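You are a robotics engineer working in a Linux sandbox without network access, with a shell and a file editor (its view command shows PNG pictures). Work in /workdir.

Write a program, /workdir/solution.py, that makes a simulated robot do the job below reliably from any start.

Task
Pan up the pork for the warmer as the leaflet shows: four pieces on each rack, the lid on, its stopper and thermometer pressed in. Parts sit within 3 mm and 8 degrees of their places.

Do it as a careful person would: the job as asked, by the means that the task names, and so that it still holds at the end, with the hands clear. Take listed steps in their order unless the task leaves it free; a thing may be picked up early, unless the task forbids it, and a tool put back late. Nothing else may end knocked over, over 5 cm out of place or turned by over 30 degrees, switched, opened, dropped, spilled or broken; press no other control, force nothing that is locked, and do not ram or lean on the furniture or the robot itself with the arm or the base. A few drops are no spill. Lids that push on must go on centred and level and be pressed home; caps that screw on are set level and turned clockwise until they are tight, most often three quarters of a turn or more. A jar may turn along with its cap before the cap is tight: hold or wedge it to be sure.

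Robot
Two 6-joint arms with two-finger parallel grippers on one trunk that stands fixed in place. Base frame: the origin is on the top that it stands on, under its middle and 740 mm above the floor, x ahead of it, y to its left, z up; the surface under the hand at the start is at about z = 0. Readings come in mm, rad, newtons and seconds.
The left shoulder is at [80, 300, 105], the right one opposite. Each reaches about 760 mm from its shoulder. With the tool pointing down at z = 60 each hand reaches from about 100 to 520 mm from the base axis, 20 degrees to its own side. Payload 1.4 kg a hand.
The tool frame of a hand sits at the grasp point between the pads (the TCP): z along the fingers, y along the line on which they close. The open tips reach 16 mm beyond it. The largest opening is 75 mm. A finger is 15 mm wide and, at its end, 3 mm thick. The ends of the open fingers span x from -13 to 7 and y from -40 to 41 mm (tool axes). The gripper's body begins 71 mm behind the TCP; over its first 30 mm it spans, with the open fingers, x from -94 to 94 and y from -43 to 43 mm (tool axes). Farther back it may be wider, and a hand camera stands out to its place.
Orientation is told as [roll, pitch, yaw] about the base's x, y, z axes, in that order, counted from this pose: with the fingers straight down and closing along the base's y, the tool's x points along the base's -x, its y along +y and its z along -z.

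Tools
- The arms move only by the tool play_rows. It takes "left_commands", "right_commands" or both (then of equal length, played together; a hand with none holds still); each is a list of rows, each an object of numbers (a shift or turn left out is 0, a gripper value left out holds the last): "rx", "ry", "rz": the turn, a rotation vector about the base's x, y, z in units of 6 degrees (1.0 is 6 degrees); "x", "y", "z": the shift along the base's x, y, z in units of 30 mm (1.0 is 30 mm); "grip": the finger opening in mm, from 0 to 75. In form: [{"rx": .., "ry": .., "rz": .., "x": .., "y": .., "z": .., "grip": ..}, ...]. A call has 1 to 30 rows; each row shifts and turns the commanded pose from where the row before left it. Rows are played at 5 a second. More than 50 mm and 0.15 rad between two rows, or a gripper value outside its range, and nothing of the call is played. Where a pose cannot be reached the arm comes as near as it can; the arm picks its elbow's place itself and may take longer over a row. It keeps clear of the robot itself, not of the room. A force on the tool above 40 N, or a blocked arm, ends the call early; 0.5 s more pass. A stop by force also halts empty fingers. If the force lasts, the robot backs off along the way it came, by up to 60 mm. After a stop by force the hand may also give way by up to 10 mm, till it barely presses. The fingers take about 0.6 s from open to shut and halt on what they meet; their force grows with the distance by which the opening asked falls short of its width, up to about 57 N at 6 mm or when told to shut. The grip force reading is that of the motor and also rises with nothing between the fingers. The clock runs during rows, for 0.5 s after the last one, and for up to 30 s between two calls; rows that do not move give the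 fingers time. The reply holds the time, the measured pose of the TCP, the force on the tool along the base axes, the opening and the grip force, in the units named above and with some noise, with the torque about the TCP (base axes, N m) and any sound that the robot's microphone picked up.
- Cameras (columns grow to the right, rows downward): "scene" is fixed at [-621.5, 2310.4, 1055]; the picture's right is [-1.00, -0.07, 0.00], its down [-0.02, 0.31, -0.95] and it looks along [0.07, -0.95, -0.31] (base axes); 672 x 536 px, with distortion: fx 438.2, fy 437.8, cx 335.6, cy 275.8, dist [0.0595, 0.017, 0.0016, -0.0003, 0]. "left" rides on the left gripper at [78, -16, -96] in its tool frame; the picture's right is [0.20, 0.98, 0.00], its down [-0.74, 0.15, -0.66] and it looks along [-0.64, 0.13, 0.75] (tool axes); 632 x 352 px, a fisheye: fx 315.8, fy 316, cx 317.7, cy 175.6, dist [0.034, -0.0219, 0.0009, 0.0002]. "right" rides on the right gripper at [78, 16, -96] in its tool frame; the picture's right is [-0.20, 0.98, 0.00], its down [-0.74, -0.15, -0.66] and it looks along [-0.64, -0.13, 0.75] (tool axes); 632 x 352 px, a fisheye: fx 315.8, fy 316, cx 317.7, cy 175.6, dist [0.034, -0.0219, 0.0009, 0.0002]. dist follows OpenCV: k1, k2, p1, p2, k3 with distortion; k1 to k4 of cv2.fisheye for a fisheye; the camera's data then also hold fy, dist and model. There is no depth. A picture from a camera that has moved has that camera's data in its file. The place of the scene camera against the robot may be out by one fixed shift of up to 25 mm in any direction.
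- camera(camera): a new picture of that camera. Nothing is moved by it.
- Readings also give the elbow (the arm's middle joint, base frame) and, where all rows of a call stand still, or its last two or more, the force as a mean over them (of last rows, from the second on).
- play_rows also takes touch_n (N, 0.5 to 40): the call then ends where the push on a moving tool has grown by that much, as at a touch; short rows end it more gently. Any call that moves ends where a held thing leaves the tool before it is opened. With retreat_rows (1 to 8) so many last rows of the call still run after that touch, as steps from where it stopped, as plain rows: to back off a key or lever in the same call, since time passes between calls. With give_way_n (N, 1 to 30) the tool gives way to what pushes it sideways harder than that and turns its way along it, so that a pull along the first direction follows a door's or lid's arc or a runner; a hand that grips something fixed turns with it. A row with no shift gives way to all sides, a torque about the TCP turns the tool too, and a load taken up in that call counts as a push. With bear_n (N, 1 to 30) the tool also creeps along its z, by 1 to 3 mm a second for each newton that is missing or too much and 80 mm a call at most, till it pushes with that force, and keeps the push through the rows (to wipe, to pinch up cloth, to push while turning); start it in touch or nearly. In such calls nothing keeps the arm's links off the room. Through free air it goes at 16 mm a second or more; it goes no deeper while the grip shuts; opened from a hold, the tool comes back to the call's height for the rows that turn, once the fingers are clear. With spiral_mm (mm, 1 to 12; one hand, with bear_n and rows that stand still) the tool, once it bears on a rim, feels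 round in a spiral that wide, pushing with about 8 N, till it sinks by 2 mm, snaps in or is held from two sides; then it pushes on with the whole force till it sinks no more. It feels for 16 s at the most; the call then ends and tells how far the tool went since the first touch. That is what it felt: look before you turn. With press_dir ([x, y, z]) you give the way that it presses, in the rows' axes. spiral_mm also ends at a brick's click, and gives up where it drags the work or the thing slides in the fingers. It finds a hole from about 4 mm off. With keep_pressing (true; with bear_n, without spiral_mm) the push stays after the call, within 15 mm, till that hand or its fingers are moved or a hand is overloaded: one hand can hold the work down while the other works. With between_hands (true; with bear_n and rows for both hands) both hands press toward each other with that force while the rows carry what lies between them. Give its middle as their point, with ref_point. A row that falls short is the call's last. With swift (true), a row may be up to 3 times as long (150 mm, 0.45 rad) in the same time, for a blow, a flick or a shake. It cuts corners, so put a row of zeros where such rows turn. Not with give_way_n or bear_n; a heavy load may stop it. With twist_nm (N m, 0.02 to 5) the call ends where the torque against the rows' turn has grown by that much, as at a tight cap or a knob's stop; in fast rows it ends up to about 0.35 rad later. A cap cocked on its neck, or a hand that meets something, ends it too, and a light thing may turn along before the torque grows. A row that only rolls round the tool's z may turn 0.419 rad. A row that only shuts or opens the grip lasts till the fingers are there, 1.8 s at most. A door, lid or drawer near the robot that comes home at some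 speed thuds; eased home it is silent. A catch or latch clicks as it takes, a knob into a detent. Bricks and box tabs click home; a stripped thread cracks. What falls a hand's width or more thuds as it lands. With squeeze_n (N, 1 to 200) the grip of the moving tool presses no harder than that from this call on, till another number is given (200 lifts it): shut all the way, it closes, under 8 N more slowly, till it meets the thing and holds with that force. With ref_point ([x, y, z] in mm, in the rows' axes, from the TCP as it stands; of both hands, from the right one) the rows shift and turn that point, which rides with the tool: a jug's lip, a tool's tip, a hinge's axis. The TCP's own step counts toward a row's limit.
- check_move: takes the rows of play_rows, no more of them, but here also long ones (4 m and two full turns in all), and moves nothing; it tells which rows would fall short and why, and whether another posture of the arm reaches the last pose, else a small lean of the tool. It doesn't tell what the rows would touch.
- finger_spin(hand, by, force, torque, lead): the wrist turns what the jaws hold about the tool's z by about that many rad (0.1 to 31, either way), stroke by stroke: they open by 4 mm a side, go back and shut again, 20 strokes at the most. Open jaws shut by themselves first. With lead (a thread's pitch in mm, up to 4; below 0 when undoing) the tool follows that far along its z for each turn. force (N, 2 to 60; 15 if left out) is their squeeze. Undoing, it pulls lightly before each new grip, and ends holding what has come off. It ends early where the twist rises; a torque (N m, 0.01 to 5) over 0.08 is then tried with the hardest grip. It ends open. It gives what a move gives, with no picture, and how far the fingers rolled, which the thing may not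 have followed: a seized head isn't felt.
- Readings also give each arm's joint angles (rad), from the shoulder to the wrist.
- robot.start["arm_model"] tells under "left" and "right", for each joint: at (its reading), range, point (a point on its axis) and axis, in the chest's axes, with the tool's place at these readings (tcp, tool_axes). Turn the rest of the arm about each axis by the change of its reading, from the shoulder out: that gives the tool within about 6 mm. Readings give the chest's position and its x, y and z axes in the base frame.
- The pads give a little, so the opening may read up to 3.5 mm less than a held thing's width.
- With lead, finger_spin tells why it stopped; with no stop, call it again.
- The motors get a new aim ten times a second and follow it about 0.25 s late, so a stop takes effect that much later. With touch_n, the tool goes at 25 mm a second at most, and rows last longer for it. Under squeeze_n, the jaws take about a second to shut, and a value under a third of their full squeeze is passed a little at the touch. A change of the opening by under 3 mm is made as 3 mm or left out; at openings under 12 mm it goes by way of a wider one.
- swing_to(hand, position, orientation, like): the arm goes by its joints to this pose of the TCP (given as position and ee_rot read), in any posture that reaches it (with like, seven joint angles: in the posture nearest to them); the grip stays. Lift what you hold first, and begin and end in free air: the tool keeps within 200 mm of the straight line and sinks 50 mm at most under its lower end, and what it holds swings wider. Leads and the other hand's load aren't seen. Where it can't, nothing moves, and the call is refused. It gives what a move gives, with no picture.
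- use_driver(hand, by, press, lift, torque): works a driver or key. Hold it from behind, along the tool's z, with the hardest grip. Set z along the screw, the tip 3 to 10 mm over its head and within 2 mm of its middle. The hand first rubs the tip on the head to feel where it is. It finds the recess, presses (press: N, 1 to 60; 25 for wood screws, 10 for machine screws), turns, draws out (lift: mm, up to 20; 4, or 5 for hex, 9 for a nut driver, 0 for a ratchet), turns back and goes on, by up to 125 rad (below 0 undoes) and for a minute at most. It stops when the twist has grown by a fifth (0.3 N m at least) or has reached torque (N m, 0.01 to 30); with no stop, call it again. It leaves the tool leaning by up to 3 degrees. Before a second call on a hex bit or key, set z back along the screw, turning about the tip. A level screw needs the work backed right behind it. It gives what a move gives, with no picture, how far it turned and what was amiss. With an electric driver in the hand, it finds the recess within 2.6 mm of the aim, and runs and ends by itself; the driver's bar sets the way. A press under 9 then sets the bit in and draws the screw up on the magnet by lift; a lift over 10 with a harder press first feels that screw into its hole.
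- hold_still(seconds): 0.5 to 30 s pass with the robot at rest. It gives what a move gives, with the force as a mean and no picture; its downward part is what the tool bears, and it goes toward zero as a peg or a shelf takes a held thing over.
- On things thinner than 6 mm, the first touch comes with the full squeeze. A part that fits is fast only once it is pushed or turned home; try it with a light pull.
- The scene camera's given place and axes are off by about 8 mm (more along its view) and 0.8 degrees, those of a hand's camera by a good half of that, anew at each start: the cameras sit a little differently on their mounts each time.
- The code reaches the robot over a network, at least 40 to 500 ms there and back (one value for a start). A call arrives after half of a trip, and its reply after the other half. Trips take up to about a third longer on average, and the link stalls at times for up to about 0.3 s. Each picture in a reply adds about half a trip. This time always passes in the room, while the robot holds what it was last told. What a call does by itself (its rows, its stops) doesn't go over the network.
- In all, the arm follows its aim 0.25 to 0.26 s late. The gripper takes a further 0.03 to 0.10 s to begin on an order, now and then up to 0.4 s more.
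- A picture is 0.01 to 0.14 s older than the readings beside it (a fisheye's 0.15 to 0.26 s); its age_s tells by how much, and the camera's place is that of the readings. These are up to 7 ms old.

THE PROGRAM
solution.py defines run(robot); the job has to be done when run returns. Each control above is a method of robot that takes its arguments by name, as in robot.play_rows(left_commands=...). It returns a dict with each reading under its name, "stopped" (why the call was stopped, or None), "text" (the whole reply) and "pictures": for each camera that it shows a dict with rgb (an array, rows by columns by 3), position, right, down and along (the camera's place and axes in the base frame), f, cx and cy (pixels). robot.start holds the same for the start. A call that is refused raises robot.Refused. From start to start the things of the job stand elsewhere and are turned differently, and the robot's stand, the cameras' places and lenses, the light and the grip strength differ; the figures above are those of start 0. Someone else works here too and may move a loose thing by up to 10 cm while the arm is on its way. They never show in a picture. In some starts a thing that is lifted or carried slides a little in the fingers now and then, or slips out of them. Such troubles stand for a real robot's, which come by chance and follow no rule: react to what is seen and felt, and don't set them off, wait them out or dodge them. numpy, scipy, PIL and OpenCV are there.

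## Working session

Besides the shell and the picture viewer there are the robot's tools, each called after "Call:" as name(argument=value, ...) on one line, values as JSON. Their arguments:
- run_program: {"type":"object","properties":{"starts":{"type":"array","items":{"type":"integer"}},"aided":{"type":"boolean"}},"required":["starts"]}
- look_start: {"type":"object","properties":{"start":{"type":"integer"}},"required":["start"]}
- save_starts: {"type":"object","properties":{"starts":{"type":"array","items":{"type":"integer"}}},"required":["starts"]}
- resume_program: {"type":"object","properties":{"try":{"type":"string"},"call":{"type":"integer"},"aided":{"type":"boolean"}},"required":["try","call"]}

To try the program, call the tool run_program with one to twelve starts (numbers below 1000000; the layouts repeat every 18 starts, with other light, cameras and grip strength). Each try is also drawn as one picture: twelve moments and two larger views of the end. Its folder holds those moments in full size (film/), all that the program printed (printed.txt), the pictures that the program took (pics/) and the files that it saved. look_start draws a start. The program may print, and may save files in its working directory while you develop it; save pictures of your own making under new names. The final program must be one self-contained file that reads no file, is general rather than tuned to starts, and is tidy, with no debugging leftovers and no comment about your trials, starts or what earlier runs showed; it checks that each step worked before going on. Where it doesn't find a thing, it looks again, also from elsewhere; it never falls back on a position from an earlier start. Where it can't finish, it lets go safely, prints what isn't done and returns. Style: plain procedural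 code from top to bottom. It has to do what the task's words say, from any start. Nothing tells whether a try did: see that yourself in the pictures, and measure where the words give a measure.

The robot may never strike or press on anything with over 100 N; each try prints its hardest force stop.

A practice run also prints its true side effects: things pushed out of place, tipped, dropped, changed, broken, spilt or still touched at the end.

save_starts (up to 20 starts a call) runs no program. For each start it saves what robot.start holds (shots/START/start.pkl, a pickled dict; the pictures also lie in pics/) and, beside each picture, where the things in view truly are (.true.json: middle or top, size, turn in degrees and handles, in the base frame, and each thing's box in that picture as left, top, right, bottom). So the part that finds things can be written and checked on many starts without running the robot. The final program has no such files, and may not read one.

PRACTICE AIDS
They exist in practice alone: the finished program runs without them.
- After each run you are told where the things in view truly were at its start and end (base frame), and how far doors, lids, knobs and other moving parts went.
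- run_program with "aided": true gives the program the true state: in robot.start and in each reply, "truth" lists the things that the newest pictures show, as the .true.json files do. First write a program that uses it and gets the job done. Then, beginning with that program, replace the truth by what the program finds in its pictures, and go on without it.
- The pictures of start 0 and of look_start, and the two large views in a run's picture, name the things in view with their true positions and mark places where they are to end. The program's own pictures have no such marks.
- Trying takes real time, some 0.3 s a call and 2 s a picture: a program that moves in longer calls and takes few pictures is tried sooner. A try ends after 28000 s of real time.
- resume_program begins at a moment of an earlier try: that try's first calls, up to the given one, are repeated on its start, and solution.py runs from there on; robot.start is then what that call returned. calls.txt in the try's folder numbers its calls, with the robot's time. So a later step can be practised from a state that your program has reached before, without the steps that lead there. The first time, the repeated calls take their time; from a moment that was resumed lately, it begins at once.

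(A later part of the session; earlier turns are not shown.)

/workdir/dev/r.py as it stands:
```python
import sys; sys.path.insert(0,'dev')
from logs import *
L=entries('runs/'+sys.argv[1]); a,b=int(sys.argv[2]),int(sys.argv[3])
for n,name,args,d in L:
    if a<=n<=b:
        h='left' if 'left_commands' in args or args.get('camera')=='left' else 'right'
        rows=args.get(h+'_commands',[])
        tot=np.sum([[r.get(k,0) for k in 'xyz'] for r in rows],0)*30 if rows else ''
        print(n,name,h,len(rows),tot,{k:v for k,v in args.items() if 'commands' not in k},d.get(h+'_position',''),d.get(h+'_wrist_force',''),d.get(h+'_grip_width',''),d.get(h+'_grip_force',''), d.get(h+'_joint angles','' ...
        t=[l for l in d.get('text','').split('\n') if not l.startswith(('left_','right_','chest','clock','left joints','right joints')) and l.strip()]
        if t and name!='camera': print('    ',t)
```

Call:
run_program(starts=[0,1,2,3,4,5,8,10,11,13,14,15], aided=true)

```text
start 0: the program ran to its end; ended at 2072 s after 938 calls; force stops 0; side effects: none; picture: runs/009_start0/film.png
truly, at the start (base frame, mm): small roaster pan middle [322.0, 311.0, 30.0], turned 178.0 degrees; low pan rack middle [93.0, 589.0, 21.0], turned 66.0 degrees; tall pan rack middle [427.0, 593.0, 47.0], turned -95.0 degrees; pork piece middle [273.0, 111.0, 20.0], turned 32.0 degrees; pork piece middle [232.0, -60.0, 38.0], turned 20.0 degrees; pork piece middle [328.0, -310.0, 20.0], turned 170.0 degrees; pork piece middle [406.0, -16.0, 38.0], turned 124.0 degrees; pork piece middle [630.0, -56.0, 20.0], turned 136.0 degrees; pork piece middle [469.0, -287.0, 29.0], turned -88.0 degrees; pork piece middle [219.0, -235.0, 38.0], turned -117.0 degrees; pork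 piece middle [535.0, -161.0, 20.0], turned -12.0 degrees; domed pan lid middle [635.0, 196.0, 57.0], turned 81.0 degrees; vent stopper middle [394.0, -203.0, 33.0], turned 7.0 degrees; pan thermometer middle [537.0, -70.0, 23.0], turned -90.0 degrees; cooling grate middle [342.0, -100.0, 9.0], turned -90.0 degrees; leaflet middle [648.0, 627.0, 133.0], turned -87.0 degrees
truly, at the end (base frame, mm): small roaster pan middle [324.0, 311.0, 30.0], turned 178.0 degrees; low pan rack middle [323.0, 310.0, 25.0], turned -2.0 degrees; tall pan rack middle [327.0, 308.0, 51.0], turned -2.0 degrees; pork piece middle [363.0, 308.0, 33.0], turned 87.0 degrees; pork piece middle [283.0, 312.0, 33.0], turned 89.0 degrees; pork piece middle [218.0, 313.0, 33.0], turned -92.0 degrees; pork piece middle [427.0, 305.0, 33.0], turned -92.0 degrees; pork piece middle [262.0, -1.0, 38.0], turned 30.0 degrees; pork piece middle [289.0, 311.0, 85.0], turned 90.0 degrees; pork piece middle [366.0, 307.0, 85.0], turned 90.0 degrees; pork piece middle [433.0, 307.0, 85.0], turned 88.0 degrees; domed pan lid middle [635.0, 196.0, 57.0], turned 81.0 degrees; pan thermometer middle [537.0, -70.0, 23.0], turned -90.0 degrees
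setback: the left arm fell short of its goal
setback: out of the left arm's reach
setback: the right arm was stopped: stopped in row 3 (right hand): the arm was blocked; the commanded pose is now the measured one
setback: out of the right arm's reach
setback: the pork is not seen between the fingers
setback: the pork is not seen between the fingers
setback: the pork is not seen between the fingers
setback: the pork is not seen between the fingers
setback: the pork is not seen between the fingers
setback: the right arm was stopped: stopped in row 15 (right hand): the arm was blocked; the commanded pose is now the measured one
setback: out of the right arm's reach
setback: the right arm was stopped: stopped in row 3 (right hand): the arm was blocked; the commanded pose is now the measured one
setback: out of the right arm's reach
setback: the pork is not seen before the hand
setback: the pork is not seen before the hand
setback: the right arm was stopped: stopped in row 3 (right hand): the arm was blocked; the commanded pose is now the measured one
setback: out of the right arm's reach
setback: the right arm was stopped: stopped in row 3 (right hand): the arm was blocked; the commanded pose is now the measured one
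setback: out of the right arm's reach
setback: the pork is not seen before the hand
setback: the right arm was stopped: stopped in row 7 (right hand): the arm was blocked; the commanded pose is now the measured one
setback: the right arm was stopped: stopped in row 3 (right hand): the arm was blocked; the commanded pose is now the measured one
setback: out of the right arm's reach
setback: the pork is not seen before the hand
not done: pork on the tall rack
not done: lid on the pan
not done: stopper on the lid
not done: thermometer on the lid

start 1: the program ran to its end; ended at 2500 s after 1496 calls; force stops 1, the hardest at 40 N; side effects: none; picture: runs/009_start1/film.png
truly, at the start (base frame, mm): small roaster pan middle [317.0, 250.0, 30.0], turned -90.0 degrees; low pan rack middle [176.0, 571.0, 21.0], turned 155.0 degrees; tall pan rack middle [437.0, 587.0, 47.0], turned -88.0 degrees; pork piece middle [180.0, 18.0, 20.0], turned -90.0 degrees; pork piece middle [274.0, -62.0, 38.0], turned -4.0 degrees; pork piece middle [401.0, -198.0, 38.0], turned -146.0 degrees; pork piece middle [231.0, -313.0, 22.0], turned -23.0 degrees; pork piece middle [385.0, 43.0, 38.0], turned -17.0 degrees; pork piece middle [634.0, 5.0, 20.0], turned -145.0 degrees; pork piece middle [397.0, -99.0, 38.0], turned 9.0 degrees; pork piece middle [359.0, -311.0, 20.0], turned -96.0 degrees; domed pan lid middle [596.0, 309.0, 57.0], turned -179.0 degrees; vent stopper middle [507.0, -172.0, 15.0], turned -7.0 degrees; pan thermometer middle [572.0, 112.0, 19.0], turned 47.0 degrees; cooling grate middle [342.0, -100.0, 9.0], turned -90.0 degrees; leaflet middle [631.0, 645.0, 133.0], turned -91.0 degrees
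truly, at the end (base frame, mm): small roaster pan middle [325.0, 251.0, 30.0], turned -91.0 degrees; domed pan lid middle [294.0, 253.0, 122.0], turned 97.0 degrees; vent stopper middle [300.0, 180.0, 151.0], turned 128.0 degrees; pan thermometer middle [192.0, -32.0, 12.0], turned -140.0 degrees
setback: the pork is not seen between the fingers
setback: the right arm was stopped: stopped in row 1 (right hand): the force on the tool passed its limit at 40 N (the readings are from after the stop); the commanded pose is now the measured one
setback: the thermometer did not snap in
setback: the thermometer did not snap in
setback: the thermometer did not snap in
not done: thermometer on the lid

start 2: the program ran to its end; ended at 1254 s after 800 calls; force stops 1, the hardest at 40 N; side effects: none; picture: runs/009_start2/film.png
truly, at the start (base frame, mm): small roaster pan middle [231.0, 231.0, 30.0], turned -89.0 degrees; low pan rack middle [161.0, 592.0, 21.0], turned 101.0 degrees; tall pan rack middle [356.0, 559.0, 47.0], turned -86.0 degrees; pork piece middle [226.0, 16.0, 38.0], turned 3.0 degrees; pork piece middle [121.0, -15.0, 20.0], turned -97.0 degrees; pork piece middle [364.0, -295.0, 20.0], turned -31.0 degrees; pork piece middle [193.0, -193.0, 38.0], turned -33.0 degrees; pork piece middle [362.0, 15.0, 38.0], turned -3.0 degrees; pork piece middle [573.0, -45.0, 20.0], turned 138.0 degrees; pork piece middle [361.0, -137.0, 38.0], turned 0.0 degrees; pork piece middle [361.0, -213.0, 38.0], turned 3.0 degrees; domed pan lid middle [542.0, 223.0, 57.0], turned -17.0 degrees; vent stopper middle [516.0, 34.0, 15.0], turned 171.0 degrees; pan thermometer middle [569.0, -146.0, 19.0], turned 153.0 degrees; cooling grate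 middle [293.0, -98.0, 9.0], turned -90.0 degrees; leaflet middle [587.0, 615.0, 133.0], turned -87.0 degrees
truly, at the end (base frame, mm): small roaster pan middle [305.0, 203.0, 30.0], turned -113.0 degrees; domed pan lid middle [308.0, 203.0, 112.0], turned -112.0 degrees; vent stopper middle [336.0, 271.0, 140.0], turned -103.0 degrees
setback: the right arm fell short of its goal
setback: the left arm was stopped: stopped in row 1 (left hand): the force on the tool passed its limit at 40 N (the readings are from after the stop); the commanded pose is now the measured one
not done: stopper on the lid
not done: thermometer on the lid

start 3: the program ran to its end; ended at 2640 s after 1525 calls; force stops 2, the hardest at 40 N; side effects: none; picture: runs/009_start3/film.png
truly, at the start (base frame, mm): small roaster pan middle [335.0, 254.0, 30.0], turned -91.0 degrees; low pan rack middle [180.0, 555.0, 21.0], turned -176.0 degrees; tall pan rack middle [432.0, 616.0, 47.0], turned -91.0 degrees; pork piece middle [304.0, -1.0, 38.0], turned -45.0 degrees; pork piece middle [255.0, -124.0, 38.0], turned 53.0 degrees; pork piece middle [268.0, -290.0, 20.0], turned 174.0 degrees; pork piece middle [274.0, -214.0, 38.0], turned -2.0 degrees; pork piece middle [409.0, -304.0, 20.0], turned -9.0 degrees; pork piece middle [410.0, -138.0, 38.0], turned 0.0 degrees; pork piece middle [534.0, -223.0, 20.0], turned 132.0 degrees; domed pan lid middle [549.0, 248.0, 57.0], turned -86.0 degrees; vent stopper middle [411.0, 36.0, 33.0], turned -29.0 degrees; pan thermometer middle [719.0, -25.0, 19.0], turned -122.0 degrees; cooling grate middle [342.0, -100.0, 9.0], turned -90.0 degrees; leaflet middle [663.0, 645.0, 133.0], turned -91.0 degrees
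truly, at the end (base frame, mm): small roaster pan middle [326.0, 254.0, 30.0], turned -90.0 degrees; low pan rack middle [325.0, 253.0, 25.0], turned 90.0 degrees; tall pan rack middle [347.0, 254.0, 54.0], turned -90.0 degrees; pork piece middle [324.0, 213.0, 33.0], turned -1.0 degrees; pork piece middle [326.0, 358.0, 33.0], turned -180.0 degrees; pork piece middle [339.0, 214.0, 89.0], turned 0.0 degrees; pork piece middle [338.0, 359.0, 90.0], turned 180.0 degrees; pork piece middle [337.0, 149.0, 90.0], turned 0.0 degrees; pork piece middle [324.0, 293.0, 33.0], turned 1.0 degrees; pork piece middle [325.0, 148.0, 33.0], turned -1.0 degrees; pork piece middle [336.0, 293.0, 90.0], turned -179.0 degrees; domed pan lid middle [458.0, 300.0, 99.0], turned -84.0 degrees; vent stopper middle [411.0, 36.0, 33.0], turned -29.0 degrees; pan thermometer middle [719.0, -25.0, 19.0], turned -122.0 degrees
setback: out of the left arm's reach
setback: the pork can't be set down as it is held
setback: the pork can't be set down as it is held
setback: the pork can't be set down as it is held
setback: the tall rack is not seen between the fingers
setback: the left arm was stopped: stopped in row 1 (left hand): the force on the tool passed its limit at 40 N (the readings are from after the stop); the commanded pose is now the measured one
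setback: the left arm was stopped: stopped in row 1 (left hand): the force on the tool passed its limit at 40 N (the readings are from after the stop); the commanded pose is now the measured one
setback: the left arm was stopped: stopped in row 4 (left hand): the held thing left the tool; the commanded pose is now the measured one
setback: the left arm was stopped: stopped in row 4 (left hand): the held thing left the tool; the commanded pose is now the measured one
setback: the left arm was stopped: stopped in row 11 (left hand): the held thing left the tool; the commanded pose is now the measured one
setback: the left arm was stopped: stopped in row 11 (left hand): the held thing left the tool; the commanded pose is now the measured one
not done: lid on the pan
not done: stopper on the lid
not done: thermometer on the lid

start 4: the program ran to its end; ended at 2206 s after 1119 calls; force stops 3, the hardest at 40 N; side effects: none; picture: runs/009_start4/film.png
truly, at the start (base frame, mm): small roaster pan middle [318.0, 266.0, 30.0], turned -92.0 degrees; low pan rack middle [205.0, 690.0, 21.0], turned -110.0 degrees; tall pan rack middle [432.0, 593.0, 47.0], turned -82.0 degrees; pork piece middle [256.0, 10.0, 38.0], turned 9.0 degrees; pork piece middle [264.0, -65.0, 38.0], turned 2.0 degrees; pork piece middle [158.0, -42.0, 20.0], turned -90.0 degrees; pork piece middle [253.0, -211.0, 38.0], turned -179.0 degrees; pork piece middle [391.0, 25.0, 38.0], turned 3.0 degrees; pork piece middle [399.0, -51.0, 38.0], turned 10.0 degrees; pork piece middle [419.0, -156.0, 38.0], turned 151.0 degrees; pork piece middle [385.0, -306.0, 20.0], turned -8.0 degrees; domed pan lid middle [534.0, 250.0, 57.0], turned -93.0 degrees; vent stopper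 middle [612.0, 28.0, 15.0], turned -97.0 degrees; pan thermometer middle [660.0, -154.0, 19.0], turned -102.0 degrees; cooling grate middle [335.0, -96.0, 9.0], turned -84.0 degrees; leaflet middle [661.0, 640.0, 133.0], turned -90.0 degrees
truly, at the end (base frame, mm): small roaster pan middle [311.0, 279.0, 30.0], turned -81.0 degrees; pork piece middle [307.0, 314.0, 85.0], turned -168.0 degrees; domed pan lid middle [313.0, 280.0, 112.0], turned -81.0 degrees; vent stopper middle [190.0, 85.0, 12.0], turned 179.0 degrees; pan thermometer middle [660.0, -154.0, 19.0], turned -102.0 degrees
setback: the pork can't be set down as it is held
setback: the pork can't be set down as it is held
setback: the pork can't be set down as it is held
setback: the pork can't be set down as it is held
setback: the pork can't be set down as it is held
setback: the left arm was stopped: stopped in row 1 (left hand): the force on the tool passed its limit at 40 N (the readings are from after the stop); the commanded pose is now the measured one
setback: the stopper did not snap in
setback: the stopper did not snap in
setback: the stopper did not snap in
setback: the left arm was stopped: stopped in row 5 (left hand): the force on the tool passed its limit at 40 N (the readings are from after the stop); the commanded pose is now the measured one
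setback: the stopper can't be set down as it is held
setback: the stopper can't be set down as it is held
not done: stopper on the lid
not done: thermometer on the lid

start 5: the program ran to its end; ended at 1530 s after 931 calls; force stops 0; side effects: none; picture: runs/009_start5/film.png
truly, at the start (base frame, mm): small roaster pan middle [317.0, 250.0, 30.0], turned -90.0 degrees; low pan rack middle [105.0, 583.0, 21.0], turned -137.0 degrees; tall pan rack middle [425.0, 565.0, 47.0], turned -88.0 degrees; pork piece middle [181.0, 221.0, 20.0], turned -94.0 degrees; pork piece middle [179.0, -59.0, 30.0], turned 9.0 degrees; pork piece middle [185.0, -155.0, 29.0], turned -132.0 degrees; pork piece middle [250.0, -289.0, 20.0], turned 176.0 degrees; pork piece middle [394.0, 19.0, 38.0], turned -113.0 degrees; pork piece middle [448.0, -157.0, 38.0], turned 103.0 degrees; pork piece middle [275.0, 37.0, 38.0], turned 175.0 degrees; pork piece middle [538.0, -198.0, 20.0], turned -87.0 degrees; domed pan lid middle [542.0, 253.0, 57.0], turned -90.0 degrees; vent stopper middle [379.0, -218.0, 33.0], turned 10.0 degrees; pan thermometer middle [544.0, 45.0, 19.0], turned -158.0 degrees; cooling grate middle [342.0, -100.0, 9.0], turned -90.0 degrees; leaflet middle [660.0, 642.0, 133.0], turned -88.0 degrees
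truly, at the end (base frame, mm): small roaster pan middle [358.0, 237.0, 30.0], turned -101.0 degrees; domed pan lid middle [358.0, 239.0, 112.0], turned -100.0 degrees; vent stopper middle [370.0, 311.0, 140.0], turned 40.0 degrees; pan thermometer middle [544.0, 45.0, 19.0], turned -158.0 degrees
setback: the left arm was stopped: stopped in row 6 (left hand): the held thing left the tool; the commanded pose is now the measured one
setback: the tall rack is not seen between the fingers
setback: the tall rack is not seen before the hand
setback: the pork is not seen between the fingers
setback: the stopper did not snap in
not done: thermometer on the lid

start 8: the program ran to its end; ended at 1680 s after 862 calls; force stops 0; side effects: none; picture: runs/009_start8/film.png
truly, at the start (base frame, mm): small roaster pan middle [294.0, 256.0, 30.0], turned -90.0 degrees; low pan rack middle [164.0, 559.0, 21.0], turned 23.0 degrees; tall pan rack middle [429.0, 578.0, 47.0], turned -92.0 degrees; pork piece middle [274.0, 14.0, 38.0], turned 3.0 degrees; pork piece middle [169.0, -97.0, 20.0], turned -67.0 degrees; pork piece middle [274.0, -138.0, 38.0], turned 2.0 degrees; pork piece middle [262.0, -281.0, 20.0], turned 178.0 degrees; pork piece middle [610.0, 9.0, 20.0], turned 72.0 degrees; pork piece middle [444.0, -63.0, 38.0], turned 58.0 degrees; pork piece middle [436.0, -309.0, 20.0], turned 93.0 degrees; pork piece middle [420.0, -164.0, 38.0], turned -177.0 degrees; domed pan lid middle [587.0, 206.0, 57.0], turned -9.0 degrees; vent stopper middle [597.0, -90.0, 15.0], turned 36.0 degrees; pan thermometer middle [573.0, -183.0, 19.0], turned -170.0 degrees; cooling grate middle [342.0, -100.0, 9.0], turned -90.0 degrees; leaflet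 middle [642.0, 607.0, 133.0], turned -95.0 degrees
truly, at the end (base frame, mm): small roaster pan middle [294.0, 257.0, 30.0], turned -90.0 degrees; pork piece middle [327.0, 345.0, 89.0], turned -180.0 degrees; domed pan lid middle [300.0, 254.0, 119.0], turned -90.0 degrees; vent stopper middle [597.0, -90.0, 15.0], turned 36.0 degrees; pan thermometer middle [573.0, -183.0, 19.0], turned -170.0 degrees
setback: the tall rack is not seen between the fingers
setback: the pork is not seen between the fingers
setback: the pork is not seen between the fingers
setback: the pork is not seen between the fingers
setback: the lid is not seen before the hand
setback: the lid is not seen before the hand
setback: the lid is not seen between the fingers
setback: the lid is not seen before the hand
not done: lid on the pan
not done: stopper on the lid
not done: thermometer on the lid

start 10: the program ran to its end; ended at 810 s after 480 calls; force stops 0; side effects: none; picture: runs/009_start10/film.png
truly, at the start (base frame, mm): small roaster pan middle [243.0, 173.0, 30.0], turned 93.0 degrees; low pan rack middle [118.0, 561.0, 21.0], turned -135.0 degrees; tall pan rack middle [437.0, 485.0, 47.0], turned -90.0 degrees; pork piece middle [531.0, -279.0, 20.0], turned 155.0 degrees; pork piece middle [303.0, -409.0, 20.0], turned -45.0 degrees; pork piece middle [164.0, -228.0, 24.0], turned 56.0 degrees; pork piece middle [410.0, -86.0, 38.0], turned -3.0 degrees; pork piece middle [410.0, -162.0, 38.0], turned 4.0 degrees; pork piece middle [387.0, -274.0, 38.0], turned -91.0 degrees; pork piece middle [429.0, -393.0, 20.0], turned 43.0 degrees; domed pan lid middle [560.0, 108.0, 57.0], turned 15.0 degrees; vent stopper middle [630.0, -116.0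, 15.0], turned -165.0 degrees; pan thermometer middle [616.0, -177.0, 19.0], turned 132.0 degrees; cooling grate middle [342.0, -200.0, 9.0], turned -90.0 degrees; leaflet middle [636.0, 493.0, 133.0], turned -93.0 degrees
truly, at the end (base frame, mm): small roaster pan middle [243.0, 173.0, 30.0], turned 93.0 degrees; low pan rack middle [254.0, 174.0, 25.0], turned 93.0 degrees; tall pan rack middle [245.0, 172.0, 51.0], turned -87.0 degrees; pork piece middle [268.0, 0.0, 22.0], turned -179.0 degrees; pork piece middle [243.0, 133.0, 33.0], turned -177.0 degrees; pork piece middle [238.0, 279.0, 33.0], turned 2.0 degrees; pork piece middle [245.0, 140.0, 85.0], turned -177.0 degrees; pork piece middle [246.0, 68.0, 33.0], turned 2.0 degrees; pork piece middle [249.0, 66.0, 85.0], turned 2.0 degrees; pork piece middle [241.0, 213.0, 33.0], turned 2.0 degrees; pork piece middle [239.0, 212.0, 85.0], turned -175.0 degrees; domed pan lid middle [560.0, 108.0, 57.0], turned 15.0 degrees; vent stopper middle [630.0, -116.0, 15.0], turned -165.0 degrees; pan thermometer middle [616.0, -177.0, 19.0], turned 132.0 degrees
setback: no arm can bring the pork to its place
setback: no arm can bring the pork to its place
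setback: no arm can bring the pork to its place
setback: no arm can bring the pork to its place
setback: no arm can bring the pork to its place
setback: no arm can bring the pork to its place
setback: no arm can bring the pork to its place
setback: no arm can bring the pork to its place
setback: no arm can bring the pork to its place
setback: no arm can bring the pork to its place
setback: no arm can bring the pork to its place
setback: no arm can bring the pork to its place
setback: no arm can bring the pork to its place
setback: no arm can bring the pork to its place
setback: no arm can bring the pork to its place
setback: no arm can bring the pork to its place
setback: no arm can bring the pork to its place
setback: no arm can bring the pork to its place
setback: no arm can bring the pork to its place
setback: no arm can bring the pork to its place
setback: no arm can bring the pork to its place
setback: no arm can bring the pork to its place
setback: no arm can bring the pork to its place
setback: no arm can bring the pork to its place
setback: no arm can bring the pork to its place
setback: no arm can bring the pork to its place
setback: no arm can bring the pork to its place
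setback: no arm can bring the pork to its place
setback: no arm can bring the pork to its place
setback: no arm can bring the pork to its place
setback: no arm can bring the pork to its place
setback: no arm can bring the pork to its place
setback: no arm can bring the pork to its place
setback: no arm can bring the pork to its place
setback: no arm can bring the pork to its place
setback: no arm can bring the pork to its place
not done: pork on the tall rack
not done: lid on the pan
not done: stopper on the lid
not done: thermometer on the lid

start 11: the program ran to its end; ended at 1394 s after 727 calls; force stops 1, the hardest at 40 N; side effects: none; picture: runs/009_start11/film.png
truly, at the start (base frame, mm): small roaster pan middle [175.0, -4.0, 30.0], turned 96.0 degrees; low pan rack middle [227.0, 361.0, 21.0], turned -82.0 degrees; tall pan rack middle [446.0, 297.0, 47.0], turned -84.0 degrees; pork piece middle [285.0, -607.0, 20.0], turned -32.0 degrees; pork piece middle [194.0, -258.0, 32.0], turned 10.0 degrees; pork piece middle [600.0, -453.0, 20.0], turned -122.0 degrees; pork piece middle [274.0, -514.0, 38.0], turned -2.0 degrees; pork piece middle [410.0, -286.0, 38.0], turned -3.0 degrees; pork piece middle [257.0, -371.0, 38.0], turned 177.0 degrees; pork piece middle [453.0, -161.0, 20.0], turned -126.0 degrees; pork piece middle [456.0, -587.0, 29.0], turned -89.0 degrees; domed pan lid middle [637.0, -63.0, 57.0], turned 77.0 degrees; vent stopper middle [359.0, -217.0, 15.0], turned -55.0 degrees; pan thermometer middle [605.0, -285.0, 19.0], turned 43.0 degrees; cooling grate middle [342.0, -400.0, 9.0], turned -90.0 degrees; leaflet middle [655.0, 344.0, 133.0], turned -90.0 degrees
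truly, at the end (base frame, mm): small roaster pan middle [175.0, -4.0, 30.0], turned 96.0 degrees; domed pan lid middle [175.0, -1.0, 112.0], turned 95.0 degrees; vent stopper middle [182.0, -74.0, 140.0], turned 14.0 degrees; pan thermometer middle [169.0, 72.0, 131.0], turned 167.0 degrees; cooling grate middle [342.0, -400.0, 9.0], turned -90.0 degrees
setback: the pork can't be set down as it is held
setback: the pork can't be set down as it is held
setback: the pork can't be set down as it is held
setback: the pork can't be set down as it is held
setback: the pork can't be set down as it is held
setback: the pork can't be set down as it is held
setback: the pork can't be set down as it is held
setback: the pork is not seen between the fingers
setback: the right arm was stopped: stopped in row 1 (right hand): the force on the tool passed its limit at 40 N (the readings are from after the stop); the commanded pose is now the measured one

start 13: the program ran to its end; ended at 1530 s after 941 calls; force stops 0; side effects: none; picture: runs/009_start13/film.png
truly, at the start (base frame, mm): small roaster pan middle [272.0, 167.0, 30.0], turned -89.0 degrees; low pan rack middle [94.0, 482.0, 21.0], turned 161.0 degrees; tall pan rack middle [386.0, 520.0, 47.0], turned -87.0 degrees; pork piece middle [208.0, -63.0, 38.0], turned 6.0 degrees; pork piece middle [130.0, 104.0, 20.0], turned 102.0 degrees; pork piece middle [236.0, -184.0, 38.0], turned 21.0 degrees; pork piece middle [370.0, -162.0, 38.0], turned 0.0 degrees; pork piece middle [375.0, -72.0, 38.0], turned -178.0 degrees; pork piece middle [487.0, -251.0, 20.0], turned 167.0 degrees; pork piece middle [383.0, -397.0, 20.0], turned 176.0 degrees; pork piece middle [326.0, -296.0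, 38.0], turned -108.0 degrees; domed pan lid middle [497.0, 126.0, 57.0], turned -90.0 degrees; vent stopper middle [395.0, -304.0, 33.0], turned -90.0 degrees; pan thermometer middle [654.0, -22.0, 19.0], turned 39.0 degrees; cooling grate middle [292.0, -200.0, 9.0], turned -90.0 degrees; leaflet middle [596.0, 536.0, 133.0], turned -90.0 degrees
truly, at the end (base frame, mm): small roaster pan middle [269.0, 166.0, 30.0], turned -90.0 degrees; low pan rack middle [258.0, 168.0, 25.0], turned 89.0 degrees; tall pan rack middle [275.0, 156.0, 55.0], turned -90.0 degrees; pork piece middle [269.0, 127.0, 33.0], turned -2.0 degrees; pork piece middle [274.0, 271.0, 33.0], turned 179.0 degrees; pork piece middle [280.0, 117.0, 89.0], turned 1.0 degrees; pork piece middle [269.0, 63.0, 33.0], turned -3.0 degrees; pork piece middle [269.0, 207.0, 33.0], turned -180.0 degrees; pork piece middle [278.0, 261.0, 89.0], turned 0.0 degrees; pork piece middle [277.0, 52.0, 89.0], turned 180.0 degrees; pork piece middle [279.0, 196.0, 89.0], turned -2.0 degrees; domed pan lid middle [497.0, 126.0, 57.0], turned -90.0 degrees; vent stopper middle [395.0, -304.0, 33.0], turned -90.0 degrees
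setback: the pork is not seen between the fingers
setback: the pork is not seen between the fingers
setback: the pork is not seen between the fingers
setback: the pork is not seen between the fingers
setback: the pork is not seen between the fingers
not done: pork on the tall rack
not done: lid on the pan
not done: stopper on the lid
not done: thermometer on the lid

start 14: the program ran to its end; ended at 1966 s after 1001 calls; force stops 0; side effects: none; picture: runs/009_start14/film.png
truly, at the start (base frame, mm): small roaster pan middle [267.0, 200.0, 30.0], turned -90.0 degrees; low pan rack middle [124.0, 498.0, 21.0], turned 14.0 degrees; tall pan rack middle [382.0, 530.0, 47.0], turned -86.0 degrees; pork piece middle [117.0, -33.0, 31.0], turned 145.0 degrees; pork piece middle [503.0, -244.0, 20.0], turned -119.0 degrees; pork piece middle [278.0, -361.0, 20.0], turned -66.0 degrees; pork piece middle [168.0, -166.0, 38.0], turned 153.0 degrees; pork piece middle [295.0, -17.0, 38.0], turned 156.0 degrees; pork piece middle [339.0, -104.0, 38.0], turned 5.0 degrees; pork piece middle [308.0, -179.0, 38.0], turned -161.0 degrees; pork piece middle [383.0, -303.0, 35.0], turned -109.0 degrees; domed pan lid middle [473.0, 188.0, 57.0], turned -91.0 degrees; vent stopper middle [580.0, -30.0, 15.0], turned -108.0 degrees; pan thermometer middle [487.0, -18.0, 26.0], turned -178.0 degrees; cooling grate middle [272.0, -143.0, 9.0], turned -89.0 degrees; leaflet middle [589.0, 580.0, 133.0], turned -92.0 degrees
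truly, at the end (base frame, mm): small roaster pan middle [341.0, 159.0, 30.0], turned -115.0 degrees; pork piece middle [303.0, 60.0, 85.0], turned -22.0 degrees; domed pan lid middle [343.0, 159.0, 112.0], turned -115.0 degrees; vent stopper middle [374.0, 226.0, 140.0], turned -94.0 degrees; pan thermometer middle [487.0, -18.0, 26.0], turned -178.0 degrees
setback: the pork can't be set down as it is held
setback: the pork can't be set down as it is held
setback: the pork can't be set down as it is held
setback: the pork can't be set down as it is held
setback: the pork can't be set down as it is held
setback: the pork can't be set down as it is held
setback: the pork can't be set down as it is held
setback: the pork can't be set down as it is held
setback: the pork can't be set down as it is held
setback: the pork can't be set down as it is held
setback: the pork can't be set down as it is held
setback: the pork can't be set down as it is held
setback: the pork can't be set down as it is held
setback: the pork can't be set down as it is held
setback: the pork is not seen between the fingers
setback: the pork is not seen between the fingers
setback: the pork is not seen between the fingers
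setback: the pork is not seen between the fingers
setback: the left arm fell short of its goal
not done: stopper on the lid
not done: thermometer on the lid

start 15: the program ran to its end; ended at 886 s after 547 calls; force stops 0; side effects: none; picture: runs/009_start15/film.png
truly, at the start (base frame, mm): small roaster pan middle [319.0, 239.0, 30.0], turned -90.0 degrees; low pan rack middle [115.0, 566.0, 21.0], turned 30.0 degrees; tall pan rack middle [432.0, 610.0, 47.0], turned -87.0 degrees; pork piece middle [176.0, -33.0, 38.0], turned -5.0 degrees; pork piece middle [580.0, -172.0, 20.0], turned 54.0 degrees; pork piece middle [229.0, -262.0, 32.0], turned 76.0 degrees; pork piece middle [138.0, 39.0, 31.0], turned -9.0 degrees; pork piece middle [361.0, 20.0, 38.0], turned -4.0 degrees; pork piece middle [359.0, -56.0, 38.0], turned 3.0 degrees; pork piece middle [357.0, -132.0, 38.0], turned -1.0 degrees; pork piece middle [381.0, -310.0, 20.0], turned 121.0 degrees; domed pan lid middle [563.0, 234.0, 57.0], turned -93.0 degrees; vent stopper middle [322.0, -193.0, 33.0], turned 84.0 degrees; pan thermometer middle [537.0, -70.0, 23.0], turned -90.0 degrees; cooling grate middle [290.0, -92.0, 9.0], turned -91.0 degrees; leaflet middle [664.0, 640.0, 133.0], turned -90.0 degrees
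truly, at the end (base frame, mm): small roaster pan middle [368.0, 224.0, 30.0], turned -106.0 degrees; domed pan lid middle [371.0, 224.0, 112.0], turned -106.0 degrees; vent stopper middle [392.0, 295.0, 140.0], turned 122.0 degrees; pan thermometer middle [537.0, -70.0, 23.0], turned -90.0 degrees
setback: the stopper did not snap in
setback: the left arm was stopped: stopped in row 5 (left hand): the arm was blocked; the commanded pose is now the measured one
setback: no arm can bring the thermometer to its place
setback: no arm can bring the thermometer to its place
setback: no arm can bring the thermometer to its place
setback: no arm can bring the thermometer to its place
setback: no arm can bring the thermometer to its place
setback: no arm can bring the thermometer to its place
setback: no arm can bring the thermometer to its place
setback: no arm can bring the thermometer to its place
setback: no arm can bring the thermometer to its place
setback: no arm can bring the thermometer to its place
setback: no arm can bring the thermometer to its place
setback: no arm can bring the thermometer to its place
setback: no arm can bring the thermometer to its place
setback: no arm can bring the thermometer to its place
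not done: thermometer on the lid
```

```bash
cd /workdir; for s in 2 11 15; do echo == $s; awk '/PLAN.*stopper/{f=1} f' runs/009_start$s/dev.txt | cut -c1-330 | head -42 | grep -v "settle\|  look" ; done
```

```text
== 2
[548 881s] PLAN left stopper 15 [513.  34.   1.] -> [227. 305. 124.]  cost 2.4 lean 33 tilt 0 cpu 102
[550 885s] INSPECT stopper 15 err [ 0.6 -0.8  0.7] yaw 0.0 tilt 1/0 => err [ 0.7 -0.5  0.7] yaw 0.0 tilt 1/0
[550 885s] PLAN left stopper 15 [513.  35.   1.] -> [227. 305. 124.]  cost 2.4 lean 33 tilt 0 cpu 102
[561 905s]   grip (0, 200) 15.6 54.5
[564 911s]   held True [-0.2  0.5  0.6] [-0.6 -0.1  0.6] err [-0.  -0.4  0.5] yaw 0.0 tilt 2/3
[568 915s]   held True [-0.   0.1 -0.1] [-0.1 -0.2  0.2] err [-0.4  0.1 -0.3] yaw 0.0 tilt 1/2
[573 924s]   TEXT None | ["left hand out of reach, approached as far as the arm can: row 14 (row 14: the arm would meet the robot's body; short by 0.0 mm and 0.0 rad)", 'heard: snap'] [[-10.6, -0.5, 19.3]]
[574 924s]   TEXT stopped in row 1 (left hand): the force on the tool passed its limit at 40 N (the readings are from after the stop); the commanded pose is now the measured one | ['stops so far: 1, the hardest at 40 N'] [[-0.1, -0.2, 0.4]]
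[574 924s] RECOVER <run_path>.Setback: the left arm was stopped: stopped in row 1 (left hand): the force on the tool passed its limit at 40 N (the readings are from after the stop); the commanded pose is now the measured one
[575 925s]   grip (31,) 31.4 0.0
[578 932s] INSPECT stopper 15 err [ -4.4 -25.4 -14.6] yaw 0.0 tilt 0/2 => err [-0.8 -2.8  3.5] yaw 0.0 tilt 0/0 [25.5  4.1  1.3] TRUE off [ 5.  21.7] z [125.0, 154.0] yaw -10 tilt 0
[578 932s] PLAN left stopper 15 [251. 300. 129.] -> [226. 305. 125.]  cost 3.1 lean 28 tilt 0 cpu 103
[587 945s]   grip (0, 200) 16.4 53.9
[588 947s]   TEXT None | ['heard: pop', 'stops so far: 1, the hardest at 40 N'] [[0.1, -0.3, 0.3]]
[590 949s]   held True [-0.1  0.2  0.4] [-0.1 -0.2  0.3] err [ 0.7 -2.  -0.3] yaw 0.0 tilt 1/2
[590 949s]   FOLLOW lid 4 True [14.  -2.2  0.2] err [-1.1  0.9 -1.6] yaw 0.7 tilt 0/0
[592 952s]   held True [ 0.2 -0.1 -0.1] [ 0.1  0.3 -0. ] err [ 0.3 -1.2 -0.2] yaw 0.0 tilt 1/2
[595 955s]   held True [-0.  0.  0.] [-0.1  0.1  0. ] err [ 0.8 -1.1 -1.3] yaw 0.0 tilt 0/1
[599 963s]   TEXT None | ['heard: snap', 'stops so far: 1, the hardest at 40 N'] [[-9.6, -0.4, 22.1]]
[600 964s]   grip (31,) 31.4 0.1
[603 967s] PLACED stopper [21.1  1.3  0.5] TRUE off [ 4.1 18.5] z [125.0, 154.0] yaw -8 tilt 0
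[605 972s] INSPECT stopper 15 err [ 0.  -3.5 -1.8] yaw 0.0 tilt 0/0 => err [ 0.3 -2.3 -0.9] yaw 0.0 tilt 0/0 [19.8  0.3  0.5] TRUE off [ 4.1 18.4] z [125.0, 154.0] yaw -8 tilt 0
[605 972s] PLAN left stopper 15 [264. 296. 125.] -> [246. 302. 125.]  cost 2.3 lean 28 tilt -0 cpu 104
== 11
[656 1254s] PLAN right stopper 15 [ 365. -215.    1.] -> [187. -78. 126.]  cost 0.9 lean 28 tilt 0 cpu 97
[658 1259s] INSPECT stopper 15 err [ 0.9 -1.7  0.6] yaw 0.0 tilt 0/0 => err [ 1.4 -2.4  0.6] yaw 0.0 tilt 0/0
[658 1259s] PLAN right stopper 15 [ 365. -215.    1.] -> [187. -78. 126.]  cost 0.9 lean 20 tilt 0 cpu 97
[667 1280s]   grip (0, 200) 15.4 60.0
[670 1286s]   held True [0.6 0.  0.8] [ 0.  1. -0.] err [-2.7 -2.1  0.3] yaw 0.0 tilt 1/0
[673 1290s]   held True [ 1.2  0.  -0.7] [ 0.   2.4 -0.1] err [-2.  -1.3  0.7] yaw 0.0 tilt 3/1
[678 1301s]   TEXT None | ['heard: snap'] [[-5.0, -8.5, 24.3]]
[679 1303s]   grip (31,) 31.1 0.0
[682 1307s] PLACED stopper [3.4 1.4 0.8] TRUE off [ 1.  -1.8] z [125.0, 154.0] yaw -82 tilt 0
[684 1312s] INSPECT stopper 15 err [-0.2 -1.4 -0.5] yaw 0.0 tilt 0/0 => err [-1.9 -0.8  0.8] yaw 0.0 tilt 0/0 [0.9 0.1 0.9] TRUE off [ 1.  -1.7] z [125.0, 154.0] yaw -82 tilt 0
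[684 1312s] PLAN right thermometer 16 [ 613. -279.    1.] -> [171.  68. 113.]  cost 0.5 lean 29 tilt -0 cpu 99
[686 1316s]   FOLLOW thermometer 16 False [0. 0. 0.] err [ 2.1 -1.2  0.7] yaw -0.0 tilt 1/0
[686 1316s] SEEK thermometer err [ 2.1 -1.2  0.7] yaw -0.0 tilt 1/0
[688 1319s]   FOLLOW thermometer 16 False [0. 0. 0.] err [ 2.1 -1.2  0.7] yaw -0.0 tilt 1/0
[690 1322s] INSPECT thermometer 16 err [ 2.1 -1.2  0.7] yaw -0.0 tilt 1/0 => err [ 1.7 -1.1  0.7] yaw -0.0 tilt 1/0
[690 1322s] PLAN right thermometer 16 [ 612. -279.    1.] -> [171.  68. 113.]  cost 0.5 lean 29 tilt -0 cpu 100
[692 1326s]   FOLLOW thermometer 16 False [0. 0. 0.] err [ 1.7 -1.1  0.7] yaw -0.0 tilt 1/0
[692 1326s] SEEK thermometer err [ 1.7 -1.1  0.7] yaw -0.0 tilt 1/0
[694 1328s]   FOLLOW thermometer 16 False [0. 0. 0.] err [ 1.7 -1.1  0.7] yaw -0.0 tilt 1/0
[696 1331s]   FOLLOW thermometer 16 False [0. 0. 0.] err [ 1.7 -1.1  0.7] yaw -0.0 tilt 1/0
[696 1331s] INSPECT thermometer 16 err [ 1.7 -1.1  0.7] yaw -0.0 tilt 1/0 => err [ 1.7 -1.1  0.7] yaw -0.0 tilt 1/0
[696 1331s] PLAN right thermometer 16 [ 612. -279.    1.] -> [171.  68. 113.]  cost 0.5 lean 29 tilt -0 cpu 101
[698 1334s]   FOLLOW thermometer 16 False [0. 0. 0.] err [ 1.7 -1.1  0.7] yaw -0.0 tilt 1/0
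[698 1334s] INSPECT thermometer 16 err [ 1.7 -1.1  0.7] yaw -0.0 tilt 1/0 => err [ 1.7 -1.1  0.7] yaw -0.0 tilt 1/0
[698 1334s] PLAN right thermometer 16 [ 612. -279.    1.] -> [171.  68. 113.]  cost 0.5 lean 29 tilt -0 cpu 101
== 15
[466 733s] PLAN left stopper 15 [ 326. -194.   19.] -> [326. 314. 127.]  cost 1.1 lean 32 tilt -0 cpu 77
[468 736s] INSPECT stopper 15 err [ 1.2 -2.6  0.2] yaw -0.0 tilt 0/0 => err [ 1.1 -2.5  0.2] yaw -0.0 tilt 0/0
[468 736s] PLAN left stopper 15 [ 326. -194.   19.] -> [326. 314. 127.]  cost 1.1 lean 32 tilt -0 cpu 77
[477 750s]   grip (0, 200) 15.5 52.5
[480 757s]   held True [-3.8 -0.2 -0.2] [ 0.3 -2.4 -0.3] err [ 1.1 -5.4 -2. ] yaw -0.0 tilt 2/2
[483 761s]   held True [ 2.1 -0.2  2.6] [ 0.2 15.  -1.1] err [-0.4 -8.9 -5.7] yaw -0.0 tilt 15/2
[486 769s]   TEXT None | [] [[-8.3, -0.5, 16.4]]
[487 786s]   TEXT None | ['the left tool went since the first touch: [0.3, 0.2, -0.1]'] [[-4.0, 1.5, 11.9]]
[488 790s]   TEXT None | [] [[-10.0, -1.6, 22.3]]
[490 793s]   TEXT stopped in row 5 (left hand): the arm was blocked; the commanded pose is now the measured one | ['stops so far: 1'] [[0.5, -0.8, 0.4]]
[490 793s] RECOVER <run_path>.Setback: the left arm was stopped: stopped in row 5 (left hand): the arm was blocked; the commanded pose is now the measured one
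[492 796s]   TEXT stopped in row 4 (left hand): the force on the tool changed by as much as was asked; the commanded pose now lies on the row's line, as far along as the tool got | ['stops so far: 1'] [[-1.3, -0.3, -1.2]]
[493 796s]   grip (31,) 31.5 0.1
[496 804s]   FOLLOW stopper 15 True [-20.6   2.1 130.6] err [ 3.4 -4.5  3.9] yaw 0.0 tilt 0/0
[496 804s] INSPECT stopper 15 err [  29.   -94.6 -139.8] yaw -0.0 tilt 0/2 => err [ 3.4 -4.5  3.9] yaw 0.0 tilt 0/0
[496 804s] PLAN left stopper 15 [395. 293. 131.] -> [326. 314. 126.]  cost 0.7 lean 24 tilt -0 cpu 78
[503 815s]   grip (0, 200) 16.4 52.9
[506 818s]   held True [-0.1  0.1  0.1] [-0.  -0.   0.2] err [ 3.3 -1.   1.5] yaw 0.0 tilt 1/2
[506 818s]   FOLLOW lid 4 True [ 48.7 -15.1   0.1] err [ 1.8  3.9 -0.3] yaw -0.7 tilt 0/0
[508 820s]   held True [-0.2 -0.   0.2] [ 0.  -0.3 -0.1] err [ 2.5 -0.7  0.6] yaw 0.0 tilt 0/2
[511 823s]   held True [ 0.5  0.  -0.2] [-0.1  1.5 -0.1] err [ 3.4 -1.5  0.6] yaw 0.0 tilt 2/2
[516 833s]   TEXT None | ['heard: snap', 'stops so far: 1'] [[-11.2, 0.2, 22.7]]
[517 834s]   grip (31,) 31.3 0.0
[520 838s] PLACED stopper [1.8 0.7 0.3] TRUE off [-0.5  0.2] z [125.0, 154.0] yaw 48 tilt 0
```

```bash
cd /workdir; python3 dev/r.py 009_start2 571 575 j | cut -c1-330; python3 dev/r.py 009_start2 598 600 j| cut -c1-330;  python3 dev/r.py 009_start11 677 679 j| cut -c1-330; python3 dev/r.py 009_start15 485 490 j| cut -c1-330;python3 dev/r.py 009_start15 515 517 j| cut -c1-330
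```

```text
571 play_rows left 3 [0.43 0.18 1.02] {} [226.2, 302.0, 169.5] [-0.4, 0.1, -1.6] 16.4 53.9 [-0.079, -0.719, 0.0, 2.147, 1.173, 1.52, 0.063]
572 play_rows left 3 [-0.42  0.14  1.69] {} [226.5, 303.2, 170.7] [0.3, -0.5, 0.4] 16.4 54.2 [-0.096, -0.719, 0.0, 2.145, 1.173, 1.508, 0.054]
573 play_rows left 20 [0. 0. 0.] {'bear_n': 25, 'press_dir': [0, 0, -1]} [246.3, 299.6, 154.5] [-10.6, -0.5, 19.3] 16.4 54.3 [-0.096, -0.84, 0.0, 2.316, 0.951, 1.475, 0.054]
     ["left hand out of reach, approached as far as the arm can: row 14 (row 14: the arm would meet the robot's body; short by 0.0 mm and 0.0 rad)", 'heard: snap']
574 play_rows left 1 [0. 0. 0.] {'squeeze_n': 200} [249.1, 298.3, 149.2] [-0.1, -0.2, 0.4] 31.4 0.0 [-0.094, -0.84, 0.0, 2.34, 0.922, 1.47, 0.063]
     ['stops so far: 1, the hardest at 40 N', 'stopped in row 1 (left hand): the force on the tool passed its limit at 40 N (the readings are from after the stop); the commanded pose is now the measured one']
575 play_rows left 1 [0. 0. 0.] {'squeeze_n': 200} [249.0, 298.4, 149.2] [0.5, -0.1, 0.7] 31.4 0.0 [-0.094, -0.841, 0.0, 2.34, 0.922, 1.471, 0.061]
     ['stops so far: 1, the hardest at 40 N']
598 play_rows left 3 [-0.55 -0.02  0.5 ] {} [243.0, 302.0, 171.1] [-0.6, -0.5, -0.1] 16.4 53.7 [-0.173, -0.569, 0.0, 2.068, 1.213, 1.283, -0.428]
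     ['stops so far: 1, the hardest at 40 N']
599 play_rows left 20 [0. 0. 0.] {'bear_n': 25, 'press_dir': [0, 0, -1]} [260.0, 297.7, 151.9] [-9.6, -0.4, 22.1] 16.3 53.9 [-0.173, -0.674, 0.0, 2.241, 0.993, 1.241, -0.421]
     ['heard: snap', 'stops so far: 1, the hardest at 40 N']
600 play_rows left 1 [0. 0. 0.] {'squeeze_n': 200} [264.7, 301.6, 153.2] [-6.7, 1.4, 18.7] 31.4 0.1 [-0.18, -0.672, 0.0, 2.243, 0.97, 1.25, -0.429]
     ['stops so far: 1, the hardest at 40 N']
677 play_rows right 3 [ 0.67 -0.22 -0.08] {} [182.2, -83.8, 173.6] [-0.7, 0.2, -0.3] 16.3 59.9 [1.047, -0.288, 0.0, 1.887, 1.129, 1.599, 0.164]
678 play_rows right 20 [0. 0. 0.] {'bear_n': 25, 'press_dir': [0, 0, -1]} [182.3, -81.2, 156.5] [-5.0, -8.5, 24.3] 16.2 60.2 [1.051, -0.391, 0.0, 2.051, 0.963, 1.599, 0.169]
     ['heard: snap']
679 play_rows right 1 [0. 0. 0.] {'squeeze_n': 200} [181.0, -78.2, 154.7] [-5.4, -5.5, 20.6] 31.1 0.0 [1.049, -0.386, 0.0, 2.058, 0.948, 1.58, 0.166]
485 play_rows left 3 [-0.75 -0.33 -0.14] {} [308.4, 320.2, 169.2] [-0.4, -0.7, 0.3] 16.4 53.3 [-0.278, -0.557, 0.0, 2.18, 0.846, 1.147, -0.508]
486 play_rows left 20 [0. 0. 0.] {'bear_n': 25, 'press_dir': [0, 0, -1]} [337.5, 311.9, 148.3] [-8.3, -0.5, 16.4] 16.4 52.5 [-0.276, -0.635, 0.0, 2.431, 0.447, 1.056, -0.476]
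487 play_rows left 20 [0. 0. 0.] {'bear_n': 30, 'press_dir': [0, 0, -1], 'spiral_mm': 3} [337.9, 310.1, 148.9] [-4.0, 1.5, 11.9] 16.4 53.3 [-0.218, -0.611, 0.0, 2.388, 0.496, 1.15, -0.457]
     ['the left tool went since the first touch: [0.3, 0.2, -0.1]']
488 play_rows left 20 [0. 0. 0.] {'bear_n': 30, 'press_dir': [0, 0, -1]} [382.2, 298.2, 138.9] [-10.0, -1.6, 22.3] 16.4 53.3 [-0.195, -0.569, 0.0, 2.621, -0.07, 1.07, -0.412]
489 hold_still right 0  {'seconds': 0.5} [123.1, -527.0, 273.4] [0.8, -0.3, -0.1] 56.5 0.0 [-1.307, -0.29, 0.0, 1.491, 1.407, 1.557, -0.016]
490 play_rows left 5 [ 0.29 -0.04 30.  ] {} [384.3, 297.4, 153.1] [0.5, -0.8, 0.4] 16.4 53.5 [-0.187, -0.572, 0.0, 2.557, 0.007, 1.079, -0.421]
     ['stops so far: 1', 'stopped in row 5 (left hand): the arm was blocked; the commanded pose is now the measured one']
515 play_rows left 3 [-0.13  0.57 -0.65] {} [385.1, 295.9, 169.9] [-0.4, 0.7, 0.5] 16.4 53.4 [0.009, -0.019, 0.0, 1.681, 1.049, 1.539, -0.094]
     ['stops so far: 1']
516 play_rows left 20 [0. 0. 0.] {'bear_n': 25, 'press_dir': [0, 0, -1]} [385.1, 296.9, 149.5] [-11.2, 0.2, 22.7] 16.4 53.1 [0.007, -0.113, 0.0, 1.878, 0.85, 1.541, -0.093]
     ['heard: snap', 'stops so far: 1']
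517 play_rows left 1 [0. 0. 0.] {'squeeze_n': 200} [388.7, 299.5, 148.9] [-8.5, 1.8, 19.9] 31.3 0.0 [0.009, -0.11, 0.0, 1.88, 0.834, 1.557, -0.105]
     ['stops so far: 1']
```

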